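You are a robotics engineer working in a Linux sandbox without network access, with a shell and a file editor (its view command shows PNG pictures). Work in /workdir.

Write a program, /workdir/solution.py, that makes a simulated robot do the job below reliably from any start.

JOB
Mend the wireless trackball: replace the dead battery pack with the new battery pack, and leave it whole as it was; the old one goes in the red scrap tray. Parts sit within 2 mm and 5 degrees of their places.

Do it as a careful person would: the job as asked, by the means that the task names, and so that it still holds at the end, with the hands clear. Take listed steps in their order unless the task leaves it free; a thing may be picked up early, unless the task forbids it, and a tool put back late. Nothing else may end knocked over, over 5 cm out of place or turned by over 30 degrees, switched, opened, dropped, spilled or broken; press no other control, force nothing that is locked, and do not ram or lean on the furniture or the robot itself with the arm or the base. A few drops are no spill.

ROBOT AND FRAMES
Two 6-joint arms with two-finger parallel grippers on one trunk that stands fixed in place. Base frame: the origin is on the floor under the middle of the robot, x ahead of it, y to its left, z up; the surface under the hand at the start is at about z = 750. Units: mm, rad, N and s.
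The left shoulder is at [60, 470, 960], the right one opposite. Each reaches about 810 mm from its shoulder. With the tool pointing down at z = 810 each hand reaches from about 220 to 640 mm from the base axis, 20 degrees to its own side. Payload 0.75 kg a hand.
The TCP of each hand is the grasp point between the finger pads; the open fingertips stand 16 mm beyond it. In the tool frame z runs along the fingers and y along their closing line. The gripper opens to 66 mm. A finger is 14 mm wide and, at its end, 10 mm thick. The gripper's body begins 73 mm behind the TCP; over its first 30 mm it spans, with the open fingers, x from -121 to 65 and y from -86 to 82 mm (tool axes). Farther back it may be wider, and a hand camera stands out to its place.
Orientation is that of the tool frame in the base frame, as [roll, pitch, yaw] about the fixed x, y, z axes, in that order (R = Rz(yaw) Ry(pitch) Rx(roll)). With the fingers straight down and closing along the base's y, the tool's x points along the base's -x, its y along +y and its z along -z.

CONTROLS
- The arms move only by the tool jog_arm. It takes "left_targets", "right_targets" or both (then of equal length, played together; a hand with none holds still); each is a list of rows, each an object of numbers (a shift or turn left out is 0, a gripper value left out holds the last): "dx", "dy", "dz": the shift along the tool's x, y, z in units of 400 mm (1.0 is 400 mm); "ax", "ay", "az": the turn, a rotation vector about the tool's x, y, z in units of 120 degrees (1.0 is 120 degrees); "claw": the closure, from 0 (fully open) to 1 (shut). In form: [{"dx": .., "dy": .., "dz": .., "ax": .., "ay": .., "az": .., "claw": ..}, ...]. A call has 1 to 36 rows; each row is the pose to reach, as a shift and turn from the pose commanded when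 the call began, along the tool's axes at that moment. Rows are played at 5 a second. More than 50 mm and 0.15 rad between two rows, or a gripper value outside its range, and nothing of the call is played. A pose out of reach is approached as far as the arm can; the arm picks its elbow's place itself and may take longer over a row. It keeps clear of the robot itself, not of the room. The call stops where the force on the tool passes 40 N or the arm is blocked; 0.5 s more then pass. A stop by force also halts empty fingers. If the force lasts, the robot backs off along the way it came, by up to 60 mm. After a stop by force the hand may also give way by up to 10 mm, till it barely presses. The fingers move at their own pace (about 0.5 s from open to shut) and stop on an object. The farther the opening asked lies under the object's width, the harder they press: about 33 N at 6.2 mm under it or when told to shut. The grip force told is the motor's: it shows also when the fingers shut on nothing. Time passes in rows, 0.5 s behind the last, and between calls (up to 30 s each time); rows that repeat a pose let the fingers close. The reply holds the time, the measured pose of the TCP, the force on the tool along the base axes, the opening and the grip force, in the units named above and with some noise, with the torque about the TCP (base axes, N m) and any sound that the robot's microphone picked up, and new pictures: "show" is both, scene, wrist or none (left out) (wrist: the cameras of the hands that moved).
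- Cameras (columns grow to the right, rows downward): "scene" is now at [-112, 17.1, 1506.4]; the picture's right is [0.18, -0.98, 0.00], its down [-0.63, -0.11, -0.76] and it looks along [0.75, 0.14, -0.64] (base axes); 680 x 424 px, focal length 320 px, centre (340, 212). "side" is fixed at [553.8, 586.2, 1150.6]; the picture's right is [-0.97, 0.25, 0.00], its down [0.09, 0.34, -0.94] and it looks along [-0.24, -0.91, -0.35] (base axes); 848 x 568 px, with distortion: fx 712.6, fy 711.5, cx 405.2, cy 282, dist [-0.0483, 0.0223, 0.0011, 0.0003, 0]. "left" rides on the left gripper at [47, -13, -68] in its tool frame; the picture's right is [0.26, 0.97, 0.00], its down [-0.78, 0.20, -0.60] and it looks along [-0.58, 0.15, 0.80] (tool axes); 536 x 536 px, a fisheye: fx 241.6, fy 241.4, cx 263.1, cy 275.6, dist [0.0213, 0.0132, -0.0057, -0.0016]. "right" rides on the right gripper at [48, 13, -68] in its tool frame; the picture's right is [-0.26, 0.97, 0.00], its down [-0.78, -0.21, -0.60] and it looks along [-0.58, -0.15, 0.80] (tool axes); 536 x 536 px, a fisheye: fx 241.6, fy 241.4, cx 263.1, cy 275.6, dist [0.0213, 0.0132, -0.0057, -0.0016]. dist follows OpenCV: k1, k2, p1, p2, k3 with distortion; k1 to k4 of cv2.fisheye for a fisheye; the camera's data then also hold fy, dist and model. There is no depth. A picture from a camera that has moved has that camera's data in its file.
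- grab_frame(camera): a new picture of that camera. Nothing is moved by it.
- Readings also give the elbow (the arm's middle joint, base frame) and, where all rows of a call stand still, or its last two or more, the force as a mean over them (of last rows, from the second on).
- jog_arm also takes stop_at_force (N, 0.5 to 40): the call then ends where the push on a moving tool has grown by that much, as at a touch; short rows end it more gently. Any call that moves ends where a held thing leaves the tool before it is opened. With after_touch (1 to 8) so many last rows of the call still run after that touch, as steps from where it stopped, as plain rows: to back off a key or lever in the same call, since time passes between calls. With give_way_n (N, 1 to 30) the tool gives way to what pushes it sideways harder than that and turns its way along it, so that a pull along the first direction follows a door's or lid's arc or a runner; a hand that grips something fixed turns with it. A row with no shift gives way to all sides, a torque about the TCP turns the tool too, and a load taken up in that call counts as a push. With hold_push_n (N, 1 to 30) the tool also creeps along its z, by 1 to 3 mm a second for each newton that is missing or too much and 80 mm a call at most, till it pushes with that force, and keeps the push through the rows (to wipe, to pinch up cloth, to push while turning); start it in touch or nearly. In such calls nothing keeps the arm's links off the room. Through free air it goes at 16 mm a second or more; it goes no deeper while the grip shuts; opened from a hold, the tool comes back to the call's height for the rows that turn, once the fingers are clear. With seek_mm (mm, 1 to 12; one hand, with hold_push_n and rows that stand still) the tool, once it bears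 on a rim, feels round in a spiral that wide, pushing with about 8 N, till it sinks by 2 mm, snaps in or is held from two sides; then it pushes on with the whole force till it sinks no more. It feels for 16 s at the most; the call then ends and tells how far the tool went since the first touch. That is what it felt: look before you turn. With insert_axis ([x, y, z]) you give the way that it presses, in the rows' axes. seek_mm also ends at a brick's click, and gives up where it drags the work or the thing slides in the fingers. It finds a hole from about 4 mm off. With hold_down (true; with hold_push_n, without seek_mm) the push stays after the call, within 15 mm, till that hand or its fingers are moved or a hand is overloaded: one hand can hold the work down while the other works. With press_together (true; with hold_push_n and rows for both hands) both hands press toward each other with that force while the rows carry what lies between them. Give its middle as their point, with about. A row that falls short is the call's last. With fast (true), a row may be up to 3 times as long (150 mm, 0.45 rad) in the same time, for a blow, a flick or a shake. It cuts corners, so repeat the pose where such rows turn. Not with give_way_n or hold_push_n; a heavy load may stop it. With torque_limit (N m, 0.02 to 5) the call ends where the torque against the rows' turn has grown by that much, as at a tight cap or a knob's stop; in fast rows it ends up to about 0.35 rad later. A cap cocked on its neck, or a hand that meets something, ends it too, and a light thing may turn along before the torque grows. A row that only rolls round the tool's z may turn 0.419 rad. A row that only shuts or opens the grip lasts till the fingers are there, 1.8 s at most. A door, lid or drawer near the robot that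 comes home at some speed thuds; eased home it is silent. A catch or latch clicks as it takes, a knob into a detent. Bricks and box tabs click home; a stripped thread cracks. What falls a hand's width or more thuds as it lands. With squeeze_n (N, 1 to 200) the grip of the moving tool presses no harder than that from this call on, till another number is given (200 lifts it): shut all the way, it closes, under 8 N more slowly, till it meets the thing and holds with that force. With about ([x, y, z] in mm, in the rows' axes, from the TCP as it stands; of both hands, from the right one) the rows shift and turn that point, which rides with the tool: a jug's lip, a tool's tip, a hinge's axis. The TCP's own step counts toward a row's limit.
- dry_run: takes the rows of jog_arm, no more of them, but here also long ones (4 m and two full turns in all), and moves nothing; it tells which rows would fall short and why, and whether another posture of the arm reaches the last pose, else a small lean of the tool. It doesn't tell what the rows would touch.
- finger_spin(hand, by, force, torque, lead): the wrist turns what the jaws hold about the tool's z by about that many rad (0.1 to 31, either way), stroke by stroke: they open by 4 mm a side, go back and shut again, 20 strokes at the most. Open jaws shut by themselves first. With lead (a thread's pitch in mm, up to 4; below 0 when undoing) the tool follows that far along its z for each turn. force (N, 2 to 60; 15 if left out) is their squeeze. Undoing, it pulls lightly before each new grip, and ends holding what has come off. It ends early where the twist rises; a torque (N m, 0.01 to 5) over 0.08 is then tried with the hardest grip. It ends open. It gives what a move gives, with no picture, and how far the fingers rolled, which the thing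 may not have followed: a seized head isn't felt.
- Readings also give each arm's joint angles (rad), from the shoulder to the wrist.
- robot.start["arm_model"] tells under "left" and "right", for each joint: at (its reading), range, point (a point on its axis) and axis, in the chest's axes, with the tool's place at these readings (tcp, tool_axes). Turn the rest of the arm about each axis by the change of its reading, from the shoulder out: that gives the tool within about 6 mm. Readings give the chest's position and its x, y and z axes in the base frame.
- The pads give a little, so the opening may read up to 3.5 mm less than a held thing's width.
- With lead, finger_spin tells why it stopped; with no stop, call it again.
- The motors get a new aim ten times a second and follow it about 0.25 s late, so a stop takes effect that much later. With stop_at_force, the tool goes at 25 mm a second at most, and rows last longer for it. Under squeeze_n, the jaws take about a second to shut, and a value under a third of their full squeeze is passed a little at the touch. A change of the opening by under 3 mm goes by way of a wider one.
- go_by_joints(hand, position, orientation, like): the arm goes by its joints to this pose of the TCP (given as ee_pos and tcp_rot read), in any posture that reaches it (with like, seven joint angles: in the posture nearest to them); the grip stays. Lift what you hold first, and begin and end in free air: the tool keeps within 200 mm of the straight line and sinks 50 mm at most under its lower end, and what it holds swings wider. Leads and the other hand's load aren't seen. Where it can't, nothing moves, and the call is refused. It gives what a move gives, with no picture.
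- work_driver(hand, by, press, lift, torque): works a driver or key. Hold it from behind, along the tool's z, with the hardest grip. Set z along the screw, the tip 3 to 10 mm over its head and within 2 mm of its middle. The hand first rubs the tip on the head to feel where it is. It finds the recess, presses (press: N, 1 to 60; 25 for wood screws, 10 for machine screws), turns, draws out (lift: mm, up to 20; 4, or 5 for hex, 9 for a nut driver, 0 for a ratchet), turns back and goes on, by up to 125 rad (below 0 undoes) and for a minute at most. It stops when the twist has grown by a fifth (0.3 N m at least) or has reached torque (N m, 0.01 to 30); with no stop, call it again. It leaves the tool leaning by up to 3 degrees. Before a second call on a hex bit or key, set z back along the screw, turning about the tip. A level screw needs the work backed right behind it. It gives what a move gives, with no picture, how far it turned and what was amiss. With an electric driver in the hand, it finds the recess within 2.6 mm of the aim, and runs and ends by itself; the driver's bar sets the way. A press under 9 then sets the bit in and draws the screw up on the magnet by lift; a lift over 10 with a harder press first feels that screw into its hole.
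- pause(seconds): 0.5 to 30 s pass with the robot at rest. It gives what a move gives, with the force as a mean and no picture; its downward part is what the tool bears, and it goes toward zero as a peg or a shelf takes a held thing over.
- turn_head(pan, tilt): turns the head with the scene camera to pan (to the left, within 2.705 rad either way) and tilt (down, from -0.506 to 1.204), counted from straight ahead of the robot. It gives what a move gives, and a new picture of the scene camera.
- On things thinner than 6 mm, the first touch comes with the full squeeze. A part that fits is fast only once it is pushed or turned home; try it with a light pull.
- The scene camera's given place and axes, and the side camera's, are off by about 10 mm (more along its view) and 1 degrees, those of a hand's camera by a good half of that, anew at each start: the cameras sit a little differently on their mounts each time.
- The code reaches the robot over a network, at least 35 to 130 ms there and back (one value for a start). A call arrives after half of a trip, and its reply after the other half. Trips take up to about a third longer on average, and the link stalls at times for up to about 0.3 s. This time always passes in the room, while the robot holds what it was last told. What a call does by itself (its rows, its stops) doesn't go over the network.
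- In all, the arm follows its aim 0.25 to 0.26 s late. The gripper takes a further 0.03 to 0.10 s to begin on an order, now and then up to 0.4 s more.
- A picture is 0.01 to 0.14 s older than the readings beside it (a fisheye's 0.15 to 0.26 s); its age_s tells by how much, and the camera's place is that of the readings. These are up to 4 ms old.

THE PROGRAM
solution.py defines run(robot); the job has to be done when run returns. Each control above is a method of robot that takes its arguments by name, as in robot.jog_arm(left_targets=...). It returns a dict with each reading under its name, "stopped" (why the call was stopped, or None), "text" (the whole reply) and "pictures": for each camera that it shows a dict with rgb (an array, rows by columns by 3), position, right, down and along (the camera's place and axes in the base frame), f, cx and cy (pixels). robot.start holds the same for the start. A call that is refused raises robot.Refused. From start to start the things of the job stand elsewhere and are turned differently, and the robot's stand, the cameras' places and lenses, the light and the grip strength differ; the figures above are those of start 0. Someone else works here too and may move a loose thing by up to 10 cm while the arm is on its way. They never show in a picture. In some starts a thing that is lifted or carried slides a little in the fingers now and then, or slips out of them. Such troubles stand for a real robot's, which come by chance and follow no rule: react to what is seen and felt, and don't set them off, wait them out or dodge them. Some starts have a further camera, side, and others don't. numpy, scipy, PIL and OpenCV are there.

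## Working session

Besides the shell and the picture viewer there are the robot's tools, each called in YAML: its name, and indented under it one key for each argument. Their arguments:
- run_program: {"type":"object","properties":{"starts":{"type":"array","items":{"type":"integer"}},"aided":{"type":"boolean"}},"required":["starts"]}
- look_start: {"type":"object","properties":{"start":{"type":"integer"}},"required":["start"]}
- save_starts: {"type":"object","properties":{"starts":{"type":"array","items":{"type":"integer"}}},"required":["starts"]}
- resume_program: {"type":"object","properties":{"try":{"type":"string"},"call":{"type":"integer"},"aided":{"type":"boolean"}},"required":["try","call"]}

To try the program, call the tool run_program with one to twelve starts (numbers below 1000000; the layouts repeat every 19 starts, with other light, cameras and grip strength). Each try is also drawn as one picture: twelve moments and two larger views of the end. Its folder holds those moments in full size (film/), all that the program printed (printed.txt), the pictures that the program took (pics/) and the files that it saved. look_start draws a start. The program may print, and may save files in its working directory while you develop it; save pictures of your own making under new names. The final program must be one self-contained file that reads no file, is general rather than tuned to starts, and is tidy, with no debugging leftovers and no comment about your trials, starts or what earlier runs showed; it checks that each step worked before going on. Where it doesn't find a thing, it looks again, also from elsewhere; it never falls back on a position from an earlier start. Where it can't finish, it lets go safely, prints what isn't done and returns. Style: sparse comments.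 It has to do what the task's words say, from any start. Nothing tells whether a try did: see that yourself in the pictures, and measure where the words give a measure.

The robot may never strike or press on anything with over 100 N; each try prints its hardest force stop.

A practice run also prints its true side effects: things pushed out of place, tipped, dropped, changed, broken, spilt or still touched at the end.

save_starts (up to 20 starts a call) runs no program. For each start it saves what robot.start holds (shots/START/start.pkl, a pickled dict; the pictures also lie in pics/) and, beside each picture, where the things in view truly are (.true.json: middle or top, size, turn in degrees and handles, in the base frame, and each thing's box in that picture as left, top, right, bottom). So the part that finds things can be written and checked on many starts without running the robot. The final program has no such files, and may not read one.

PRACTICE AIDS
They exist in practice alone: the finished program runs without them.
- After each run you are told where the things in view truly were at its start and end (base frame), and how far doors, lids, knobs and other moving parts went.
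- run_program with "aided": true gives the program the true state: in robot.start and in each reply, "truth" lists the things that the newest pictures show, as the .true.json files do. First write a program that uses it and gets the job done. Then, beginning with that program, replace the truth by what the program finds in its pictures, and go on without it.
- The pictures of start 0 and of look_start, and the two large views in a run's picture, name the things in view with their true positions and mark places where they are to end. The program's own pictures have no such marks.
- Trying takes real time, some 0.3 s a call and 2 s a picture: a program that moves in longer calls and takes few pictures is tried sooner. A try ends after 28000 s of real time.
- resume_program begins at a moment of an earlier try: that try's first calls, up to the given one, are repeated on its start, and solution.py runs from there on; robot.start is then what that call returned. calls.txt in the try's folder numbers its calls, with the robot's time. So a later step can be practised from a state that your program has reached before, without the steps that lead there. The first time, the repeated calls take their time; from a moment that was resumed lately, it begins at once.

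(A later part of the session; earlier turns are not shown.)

```bash
cd /workdir; sed -n 950,1520p solution.py
```

```text
        _, thing.pose, thing.perched, arm.bias, arm.unsure = max(tries, key=merit)
        pic.place = arm.pose @ inv(arm.mount)
        if thing.perched and thing.settled(thing.pose) is not None:
            thing.pose, thing.perched = thing.settled(thing.pose), False
        if thing is self.dead:
            thing.pose = most_alike(thing.pose, last)
        elif thing is self.body:
            self.views[arm] = thing.pose
        elif thing is self.new and thing.pose[2, 2] > .7 and not arrow_is_ahead(pic, thing.pose):
            thing.pose = thing.pose @ planar(0, 0, np.pi, 0)
        return True

    def follow(self, arm, thing):
        """Measures the thing again on the way to it."""
        expected, pic = thing.pose, arm.look()
        self.mark_surroundings(arm, pic, thing, expected[:3, 3])
        if not self.sight(arm, thing, pic, radius=45):
            raise Trouble(f"the {thing.name} is not where it was")
        self.confirm(thing, expected)
        return pic

    def confirm(self, thing, expected):
        """A thing must not have turned much since its grasp was chosen; the dead pack may be taken any way round."""
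        if norm(rotvec(thing.pose @ inv(expected))) > .5:
            if thing is not self.dead:
                raise Trouble(f"the {thing.name} has turned")
            thing.pose = frame((*thing.pose[:2, 3], expected[2, 3]), expected[:3, :3])

    def spots(self, thing):
        """Where to look, and how far round: its last place, what the head's camera shows, then all of the desk."""
        if thing.pose is not None:
            for shift in [(0, 0), (0, 90), (0, -90)][:3 if thing.fallen else 1]:
                yield thing.pose[:2, 3] + shift, 150
        pic = Picture(self.robot.turn_head(pan=0, tilt=1.0)["pictures"]["scene"])
        for _, pose in self.guesses(pic, thing, np.array([380.0, 0]), 330)[:3]:
            yield pose[:2, 3], 80
        for y in (0, -200, 200):
            for x in (330, 480):
                yield np.array([x, y]), 220

    def locate(self, thing, arm=None):
        """Looks for the thing from high up, place by place, then from nearer; gives the arm that saw it."""
        for spot, radius in self.spots(thing):
            looker = arm or min(self.arms, key=lambda a: norm(spot - a.pivots[1, :2]))
            pic = self.hover(looker, spot, HIGH)
            self.mark_surroundings(looker, pic, thing, spot)
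            if thing.seat is None:
                places = [thing.pose] if self.sight(looker, thing, pic, spot, radius) else []
            else:
                places = [pose for _, pose in self.guesses(pic, thing, spot, radius)]
            if thing is self.dead and norm(self.body.pose[:2, 3] - spot) < 80:
                places.insert(0, self.body.pose @ PACK_SEAT)
            while places:
                place = places[0][:3, 3]
                pic = self.hover(looker, place, LOW)
                self.mark_surroundings(looker, pic, thing, place)
                if self.sight(looker, thing, pic, place, 50):
                    return looker
                places = [pose for pose in places if norm(pose[:3, 3] - place) > 40]
        self.losses += 1
        raise Trouble(f"the {thing.name} is not to be seen")

    def survey(self, arm):
        pictures = []
        for shift, height in (((0, 0), LOW), ((-20, 130), HIGH), ((90, 0), HIGH), ((-20, -130), HIGH)):
            pic = self.hover(arm, self.body.pose[:2, 3] + shift, height)
            pic.scene.append((self.body.blank, inv(pic.place) @ self.body.pose))
            pictures.append(pic)
        self.chart = Chart(pictures, self.body.pose)
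        self.surveyor = arm

    def misfit(self, part):
        return untwist(inv(self.body.pose @ part.seat) @ part.pose)

    def is_seated(self, part, slack=3.5):
        miss = self.misfit(part)
        return norm(miss[:2]) < slack and abs(miss[2]) < 5 and norm(miss[3:]) < slack / 14

    def check_seat(self, arm, part):
        """Makes sure that the part just let go of shows in its seat."""
        pic = self.follow(arm, self.body)
        bare = Mesh(*self.body.grids), inv(pic.place) @ self.body.pose
        seen, _, share = fit(pic, part.mesh, bare[1] @ part.seat, doubt(3, 3, 3, .05, .05, .08), [*pic.scene, bare])
        part.pose = pic.place @ seen
        if share < .45 or not self.is_seated(part):
            self.dress(*self.fitted[:-1])
            part.fallen = True
            raise Trouble(f"the {part.name} does not sit right")

    def in_tray(self, pic):
        """Whether something as large as a pack hides the tray's red."""
        floor = np.moveaxis(np.mgrid[-36:37, -36:37, 10:11][..., 0], 0, -1)
        tints = pic.sample(pic.pixels(apply(self.tray.pose, floor)), against_desk(pic, self.tray.pose[:3, 3]))
        return ndimage.binary_erosion(~is_red(tints) & (tints[..., 3] > .5), np.ones((12, 12))).any()

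    # ------------------------------------------------------------ planning

    def obstruction(self, thing, grasp):
        """How deep the open fingers would run into the things around."""
        eye = inv(thing.pose @ grasp @ frame((0, 0, -200)))
        half = 18 if thing is self.dead else thing.width(grasp) / 2
        tips = np.array([(x, side * (half + out), 216) for x in (-2.4, 7.6) for side in (1, -1) for out in (1, 10)])
        scene = [(other.mesh, eye @ other.pose) for other in (self.body, self.tray, self.cover) if other is not thing]
        return max((norm(tips, axis=1) - cast(scene, unit(tips))[1]).max(), 0)

    def choose(self, thing, grasps, goals=(), extra=lambda grasp: 0):
        """The easiest arm and grasp that serve both where the thing is and at the goals, or None."""
        options, poses = [], [thing.pose, *goals]
        for arm in self.arms:
            for grasp in grasps:
                hands = [pose @ grasp for pose in poses]
                strains = np.array([arm.strain(hand) for hand in hands])
                roll = arm.posture(hands[-1])[3] - arm.posture(hands[0])[3]
                long_way = abs(roll - heading(poses[-1] @ inv(poses[0]))) > np.pi
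                if strains.max() < 1 and not (long_way and thing is self.body):
                    cost = 2 * np.mean(strains ** 2 + [self.chart.crowding(hand) for hand in hands])
                    cost += 8 * (1 + hands[0][2, 2])
                    cost += norm(untwist(inv(arm.pose) @ hands[0]) / np.repeat([1500, 15], 3))
                    options.append((cost + extra(grasp), arm, grasp))
        return min(options, key=lambda option: option[0])[1:] if options else None

    def fitting_grasps(self, part):
        """The cover is held with the camera toward the ball, since it would else hide the trackball."""
        return part.grasps(10, (90,) if part is self.cover else (90, 270))

    def suits_seat(self, arm):
        """Whether the held part can go into its seat as it lies in the fingers."""
        part, grasp = arm.held, arm.grasp
        _, along, height = (grasp @ TIP)[:3, 3] - part.tip
        return (abs(grasp[0, 1]) > .95 and grasp[2, 2] < -.75 and grasp[1, 2] > -.33 and -3.2 < height < 6.5
                and abs(along) < 10 and (part is not self.cover or grasp[1, 0] > 0)
                and arm.strain(self.body.pose @ part.seat @ grasp) < 1.15)

    def next_grips(self, arm, rest):
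        """The arms and grasps that could go on with the held part once it lies as in rest."""
        part = arm.held
        if part is self.dead:
            return [(arm.other, grasp) for grasp in part.grasps_as_it_lies(rest)[2::5]]
        if rest[2, 2] < .5:
            grasps = [grasp for grasp in part.grasps_as_it_lies(rest) if part.landing(grasp)[0][2, 2] > rest[2, 2] + .5]
            return [(taker, grasp) for taker in self.arms for grasp in grasps]
        return [(taker, grasp) for taker in self.arms for grasp in self.fitting_grasps(part)[::2]
                if taker.strain(self.body.pose @ part.seat @ grasp) < .9]

    def free_place(self, arm, rest, release):
        """Where on bare desk near the trackball, out of the holding hand's way, the held part is best put."""
        part, body, chart, options = arm.held, self.body.pose, self.chart, []
        beside, now = Chart.beside(body), heading(arm.pose @ arm.in_hand @ inv(release))
        for shift in disc(240, 15):
            for turn in np.arange(-4, 4) * np.pi / 4:
                place = planar(*body[:2, 3] + shift[:2], now + turn)
                room = chart.room(part, place @ rest, beside)
                strain = arm.strain(place @ release @ arm.grasp) if room > 5 else 1
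                if strain < .9:
                    x, y, _ = apply(inv(body), place[:3, 3])
                    cost = 30 / min(room, 35) + strain ** 2 + norm(shift) / 300 + abs(turn) / 5
                    cost += chart.crowding(place @ release @ arm.grasp) + 2 * (y > 0 and abs(x) < 80)
                    options.append((cost, place))
        if not options:
            raise Trouble(f"there is no room for the {part.name}")
        grips, best = self.next_grips(arm, rest), (np.inf, None)
        for cost, place in sorted(options, key=lambda option: option[0]):
            if cost < best[0]:
                hands = [(taker, place @ rest @ grasp) for taker, grasp in grips]
                later = min((taker.strain(hand) + chart.crowding(hand) for taker, hand in hands), default=0)
                best = min(best, (cost + later ** 2 + 5 * (later > .8), place), key=lambda option: option[0])
        return best[1]

    def plan_slide(self, goal, least=6):
        """The arm, the grasp and the corner poses by which the trackball can be slid to the goal, or None."""
        for gap, corners in self.chart.tracks(self.body, goal):
            choice = gap > least and self.choose(self.body, self.body.grasps(), corners)
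            if choice:
                return *choice, corners
        return None

    def plan_station(self):
        """Who works, and the slide, if any, that lets the other hand hold the trackball's front."""
        here, grasp, options = self.body.pose, COVER_SEAT @ self.cover.grasp(90, -10), []
        for worker in self.arms:
            far = 3 * (norm(self.tray.pose[:2, 3] - worker.pivots[1, :2]) > 650)
            yaws = np.pi * (worker.outward > 0) + np.radians([0, -15, 15])
            for place in [here] + [planar(*here[:2, 3] + shift[:2], yaw) for shift in disc(220, 20) for yaw in yaws]:
                strains = np.array([worker.strain(place @ grasp), worker.other.strain(place @ HOLD)])
                askew = abs(wrap(heading(place) - yaws[0]))
                if strains.max() < (1 if place is here else .85) and askew < .45:
                    room = self.chart.room(self.body, place)
                    cost = (strains ** 2).sum() + 15 / np.clip(room, 8, 30) + far + askew
                    cost += self.chart.crowding(place @ grasp) + self.chart.crowding(place @ HOLD)
                    if place is here:
                        options.append((cost - 5 * (worker is self.worker), worker, place))
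                    elif room > 8:
                        options.append((cost + 1.5 + norm(place[:2, 3] - here[:2, 3]) / 300, worker, place))
        for least in (6, 1):
            for _, worker, place in sorted(options, key=lambda option: option[0]):
                plan = None if place is here else self.plan_slide(place, least)
                if plan or place is here:
                    return worker, plan
        raise Trouble("there is no room to work on the trackball")

    # ------------------------------------------------------------ handling

    def close_in(self, arm, thing, grasp, opening):
        """Brings the fingers down to the grasp, measuring on the way."""
        self.retire(arm.other)
        arm.move(arm.eased(raised(thing.pose @ grasp, 100)), step=30)
        self.follow(arm, thing)
        for height, step in ((45, 15), (16, 8)):
            arm.move(raised(thing.pose @ grasp, height), step, opening=opening)
            self.follow(arm, thing)
        for _ in range(2):
            if norm((arm.pose - thing.pose @ grasp)[:2, 3]) > 3:
                arm.move(raised(thing.pose @ grasp, 16), 4)
                self.follow(arm, thing)
        arm.move(raised(thing.pose @ grasp, 4), 4)
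        for _ in range(2):
            arm.move(thing.pose @ grasp, 2, push=0)
            if (arm.pose - thing.pose @ grasp)[2, 3] < 1.5:
                break

    def seize(self, arm, thing, grasp):
        arm.grip(0, 12 if thing is self.body else 25)
        loose = thing is self.dead and thing not in self.fitted
        if not (10 < arm.opening < 43 if loose else abs(arm.opening - thing.width(grasp)) < 3):
            thing.fallen = thing.seat is not None and thing not in self.fitted
            raise Trouble(f"the fingers did not shut on the {thing.name}")
        arm.held, arm.in_hand, arm.span = thing, inv(arm.pose) @ thing.pose, arm.opening
        arm.in_hand[1, 3] = 0

    def grip_in_seat(self, arm, part, grasp):
        self.close_in(arm, self.body, part.seat @ grasp, part.widths[0] + 9.5)
        part.pose = self.body.pose @ part.seat
        self.seize(arm, part, grasp)

    def take_hold(self, thing, seer, arm, grasp):
        if arm is not seer:
            expected = thing.pose
            self.locate(thing, arm)
            self.confirm(thing, expected)
        self.close_in(arm, thing, grasp, 52 if thing is self.dead else thing.width(grasp) + 14)
        self.seize(arm, thing, grasp)

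    def feel(self, arm, pic=None, behind=None):
        """Checks that the thing is still held, and measures how it lies in the fingers."""
        thing = arm.held
        if arm.slipped:
            raise Trouble(f"the {thing.name} slipped in the fingers")
        pic = pic or arm.look()
        others = pic.scene[:1] + ([(behind.mesh, inv(pic.place) @ behind.pose)] if behind else [])
        axes = np.kron(np.eye(2), arm.in_hand[:3, :3])
        spread = axes.T @ doubt(3, 1, 3, .02, .08, .02) @ axes
        seen, _, share = fit(pic, thing.mesh, arm.mount @ arm.in_hand, spread, others)
        for slid in ((0, 0, 7), (6, 0, 4), (-6, 0, 4), (0, 0, -5)) * int(share < .7):
            again = fit(pic, thing.mesh, arm.mount @ frame(slid) @ arm.in_hand, spread * 2, others)
            seen, _, share = again if again[2] > share + .05 else (seen, None, share)
        if share > .4:
            arm.in_hand = inv(arm.mount) @ seen
        thing.pose = arm.pose @ arm.in_hand

    def carry(self, arm, hand, height, step=20):
        """Takes the held thing to the hand's pose, but with its bottom at that height over the desk."""
        hand = arm.eased(hand)
        arm.move(raised(hand, height - arm.held.lowest(hand @ arm.in_hand)), step, push=0 if height < 6 else None)

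    def let_go(self, arm):
        arm.held = None
        arm.grip(max(arm.opening + 10, 32))
        self.rise(arm, 75)

    def lower_and_let_go(self, arm):
        """Goes straight down until the held thing rests on something."""
        goal = arm.pose
        while arm.pose[2, 3] - goal[2, 3] < 7 and apply(goal @ TIP, (0, 0, 0))[2] > DESK_Z + 4:
            goal = raised(goal, -7)
            arm.move(arm.eased(goal), 4, push=0)
        self.let_go(arm)

    def slide(self, seer, arm, grasp, corners):
        """Slides the trackball over the desk, which keeps bearing it."""
        body, start = self.body, self.body.pose
        self.take_hold(body, seer, arm, grasp)
        if not is_near(body.pose, start, 40, .2):
            raise Trouble("the trackball has been moved")
        self.views.clear()
        for corner in corners:
            arm.move(body.pose @ inv(start) @ corner @ arm.grasp, 10, push=0)
        body.pose = planar(*(arm.pose @ arm.in_hand)[:2, 3], heading(arm.pose @ arm.in_hand))
        self.let_go(arm)
        self.follow(arm, body)

    def set_up(self):
        arm = self.locate(self.body, self.worker)
        self.survey(arm)
        if self.origin is None:
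            self.origin, self.witness = self.body.pose, arm
        self.worker, plan = self.plan_station()
        if plan:
            self.slide(arm, *plan)
        elif arm is self.worker:
            self.station = self.body.pose

    def pull(self, part):
        """Pulls the part straight up while the other hand's fingertips hold the body down beside the ball."""
        worker, holder, body = self.worker, self.worker.other, self.body
        self.locate(body, holder)
        self.locate(body, worker)
        if not (is_near(body.pose, self.station, 30, .2) and is_near(body.pose, self.views[holder], 60, .3)):
            self.station = None
            raise Trouble("the trackball has been moved")
        self.grip_in_seat(worker, part, part.grasp(90, -10))
        body.pose, gripped = self.views[holder], worker.pose
        try:
            for shift, step in (((0, 60, 55), 35), ((0, 12, 22), 12)):
                holder.move(body.pose @ frame(shift) @ HOLD, step, opening=36)
                self.follow(holder, body)
            holder.move(body.pose @ raised(HOLD, 7), 6)
            holder.move(body.pose @ HOLD, 3, push=self.press)
            worker.move(raised(gripped, 24), 3, push=0)
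        finally:
            body.pose = self.views[worker]
            if norm((holder.pose - body.pose)[:3, 3]) < 200:
                holder.move(raised(holder.pose @ frame((0, 0, -35)), 40), 15)
            self.retire(holder)
        fitted = self.fitted
        self.dress(*fitted[:-1])
        if self.fast >= len(fitted) and worker.gauge(worker.look(), body.mesh, body.pose, 3).share < .6:
            self.dress(*fitted)
            self.press += 4
            raise Trouble(f"the {part.name} did not come off")
        self.all_fast()
        self.carry(worker, worker.pose, OVER_BALL, 10)
        self.feel(worker, self.follow(worker, body), body)

    def pick_up(self, part):
        """Finds a loose part and lifts it: held for its seat if that can be done, else so as to get it upright."""
        seer = self.locate(part)
        if part.fallen and (self.is_seated(part) or self.fast > len(self.fitted)):
            part.fallen = part.perched = False
            return self.dress(*self.fitted, part)
        choice = None
        if part is not self.dead and part.pose[2, 2] > .99 and not part.perched:
            choice = self.choose(part, self.fitting_grasps(part), [self.body.pose @ part.seat],
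                                 lambda grasp: self.obstruction(part, grasp) * part.fallen)
        if choice is None:
            wish = 0 if part is self.dead else 6
            choice = self.choose(part, part.grasps_as_it_lies(part.pose), (),
                                 lambda grasp: self.obstruction(part, grasp) - wish * part.landing(grasp)[0][2, 2])
            if choice is None:
                raise Trouble(f"no hand reaches the {part.name}")
            if part is not self.dead:
                self.survey(choice[0])
                seer = None
        arm, grasp = choice
        self.take_hold(part, seer, arm, grasp)
        self.carry(arm, arm.pose, OVER_BALL, 10)
        self.feel(arm)

    def set_aside(self, arm):
        """Puts the held part down on the desk, as far upright as the hand can turn it."""
        part = arm.held
        if self.surveyor is not arm:
            self.survey(self.locate(self.body, arm))
            self.feel(arm)
        rest, release = part.landing(arm.grasp)
        place = self.free_place(arm, rest, release)
        self.carry(arm, place @ release @ arm.grasp, OVER_BALL)
        self.feel(arm)
        self.carry(arm, place @ release @ arm.grasp, 8, 10)
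        self.feel(arm)
        self.carry(arm, place @ release @ arm.grasp, -.5, 3)
        self.let_go(arm)
        part.pose, part.perched, part.fallen, self.surveyor = place @ rest, False, True, None
        self.follow(arm, part)
        part.fallen = part.perched or part.pose[2, 2] < .99

    def lay_in_tray(self, arm):
        def over_tray(turn):
            return planar(*self.tray.pose[:2, 3], now + turn) @ release @ arm.grasp

        release = self.dead.landing(arm.grasp)[1]
        now = heading(arm.pose @ arm.in_hand @ inv(release))
        turn = min(np.arange(-3, 3, .25), key=lambda turn: abs(turn) / 6 + arm.strain(arm.eased(over_tray(turn))))
        if arm.strain(arm.eased(over_tray(turn))) > 1:
            return self.set_aside(arm)
        self.carry(arm, over_tray(turn), OVER_BALL + 20)
        self.feel(arm)
        if not self.sight(arm, self.tray, arm.look()):
            self.locate(self.tray, arm)
        self.carry(arm, over_tray(turn), OVER_TRAY, 12)
        self.feel(arm, self.follow(arm, self.tray), self.tray)
        self.carry(arm, over_tray(turn), TRAY_FLOOR, 5)
        self.let_go(arm)
        self.dead.pose, self.dead.fallen = self.tray.pose, True

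    def lower_into_seat(self, arm):
        """Lines the held part up over its seat and presses it in; after a miss it aims off the other way."""
        part, body, offset = arm.held, self.body, np.zeros(3)

        def hand(height, back=0.0):
            return body.pose @ frame(offset + (0, -back, height)) @ part.seat @ arm.grasp

        def approach(height, back, step):
            arm.move(hand(height, back), step)
            self.feel(arm, self.follow(arm, body), body)

        body.pose = self.views.get(arm, body.pose)
        self.carry(arm, hand(0), OVER_BALL + 10)
        self.feel(arm)
        if not self.sight(arm, body, arm.look()):
            self.locate(body, arm)
        back = 5 * (part is self.cover)
        approach(40, back, 10)
        for slack in (1.7, 2, 2.5, 3.5):
            approach(18, back, 6)
            if not self.suits_seat(arm):
                break
            approach(7, back / 3, 4)
            for _ in range(2):
                if norm((arm.pose - hand(7, back / 8))[:2, 3]) > 1:
                    approach(7, back / 8, 1)
            arm.move(hand(0), 2, push=12)
            arm.relax()
            if self.fast <= len(self.fitted):
                self.feel(arm, self.follow(arm, body), body)
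            if self.fast > len(self.fitted) or self.is_seated(part, slack):
                self.let_go(arm)
                part.fallen = part.perched = False
                self.dress(*self.fitted, part)
                self.follow(arm, body)
                return
            offset[:2] -= .6 * np.clip(self.misfit(part)[:2], -2.5, 2.5)
        self.carry(arm, arm.pose, OVER_BALL, 10)
        self.set_aside(arm)

    def press_home(self, part):
        """Presses on the part's top with the shut fingertips; if it does not click, takes it up for another try."""
        choice = self.choose(self.body, [part.seat @ grasp for grasp in self.fitting_grasps(part)])
        if choice is None:
            raise Trouble(f"no hand reaches the {part.name}")
        arm, grasp = choice
        if arm.pose[2, 3] > DESK_Z + LOW + 20:
            self.locate(self.body, arm)
        self.check_seat(arm, part)
        press = raised(grasp, part.mesh.points[:, 2].max() - part.tip[2] - 1)
        self.close_in(arm, self.body, press, 4)
        for force in (18, 28):
            if self.fast < len(self.fitted):
                arm.move(self.body.pose @ press, 3, push=force)
        self.rise(arm, 75)
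        if self.fast < len(self.fitted):
            self.grip_in_seat(arm, part, inv(part.seat) @ grasp)
            self.dress(*self.fitted[:-1])

    # ------------------------------------------------------------ steps: one action a call; True once nothing is left

    def begin(self):
        for arm in self.arms:
            arm.sync()
        for arm in self.arms:
            self.retire(arm)
        return bool(self.locate(self.tray))

    def remove(self, part):
        if self.station is None:
            self.set_up()
        else:
            self.pull(part)

    def take_off_cover(self):
        arm = self.holder_of(self.cover)
        if self.cover in self.fitted:
            self.remove(self.cover)
        elif arm:
            self.set_aside(arm)
        elif self.cover.fallen:
            self.pick_up(self.cover)
        else:
            return True

    def scrap_dead_pack(self):
        arm = self.holder_of(self.dead)
        if self.dead in self.fitted:
            self.remove(self.dead)
        elif arm:
            self.lay_in_tray(arm)
        elif self.in_tray(self.locate(self.tray).look()):
            return True
        else:
            self.pick_up(self.dead)

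    def install(self, part):
        arm = self.holder_of(part)
        if part in self.fitted:
            if self.fast >= len(self.fitted):
                self.all_fast()
                return True
            self.press_home(self.fitted[-1])
        elif arm is None:
            self.pick_up(part)
        elif self.suits_seat(arm):
            self.lower_into_seat(arm)
        else:
            self.set_aside(arm)

    def put_back(self):
        """Slides the trackball to where it was found, or as near as there is room."""
        self.locate(self.body, self.witness)
        if is_near(self.body.pose, self.origin, 25, .15):
            return True
        self.survey(self.witness)
        change = untwist(inv(self.origin) @ self.body.pose)
        gain = norm(change[:3]) + 200 * norm(change[3:]) - 25
        places = [frame(shift) @ self.origin for shift in sorted(disc(min(gain, 100), 10), key=norm)]
        plan = next(filter(None, map(self.plan_slide, places)), None)
        if plan is None:
            return True
        self.slide(self.witness, *plan)

    def recover(self):
        """Takes stock of the hands: a part that is well held stays so; all else is let go of where it is borne."""
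        for arm in self.arms:
            thing = arm.held
            if thing is self.body or thing in self.fitted:
                if thing in self.fitted and thing.pose[2, 3] < (arm.pose @ arm.in_hand)[2, 3] - 3:
                    arm.move(thing.pose @ arm.grasp, 4, push=0)
                self.let_go(arm)
            elif thing and arm.slipped:
                thing.pose, thing.fallen, thing.perched = arm.pose @ arm.in_hand, True, True
                if arm.opening > 8:
                    self.lower_and_let_go(arm)
                arm.held = None
            if arm.held is None and arm.pose[2, 3] < DESK_Z + 70:
                self.let_go(arm)

    def leave(self):
        """Puts down what is still held and takes the hands away."""
        for arm in self.arms:
            for action in (self.set_aside, self.lower_and_let_go, self.retire):
                if arm.held or action == self.retire:
                    self.attempt(lambda: action(arm), "leaving")

    def attempt(self, action, name):
        try:
            return action()
        except (Trouble, ValueError, self.robot.Refused) as trouble:
            print(f"While {name}: {trouble}")
            if action != self.recover:
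                self.attempt(self.recover, "recovering")

    def complete(self, step, name):
        """Keeps at a step till it is done, but not for ever."""
        self.losses = 0
        return any(self.attempt(step, name) for _ in range(18) if self.losses < 3)


def run(robot):
    job = Job(robot)
    steps = [(job.begin, "finding the scrap tray"), (job.take_off_cover, "taking off the cover"),
             (job.scrap_dead_pack, "scrapping the dead pack"), (lambda: job.install(job.new), "fitting the new pack"),
             (lambda: job.install(job.cover), "closing the cover"), (job.put_back, "putting the trackball back"),
             (lambda: job.install(job.cover), "checking the cover")]
    while steps and job.complete(*steps[0]):
        steps.pop(0)
    job.leave()
    print("Not done: " + ", ".join(name for _, name in steps) if steps else "Done.")
```

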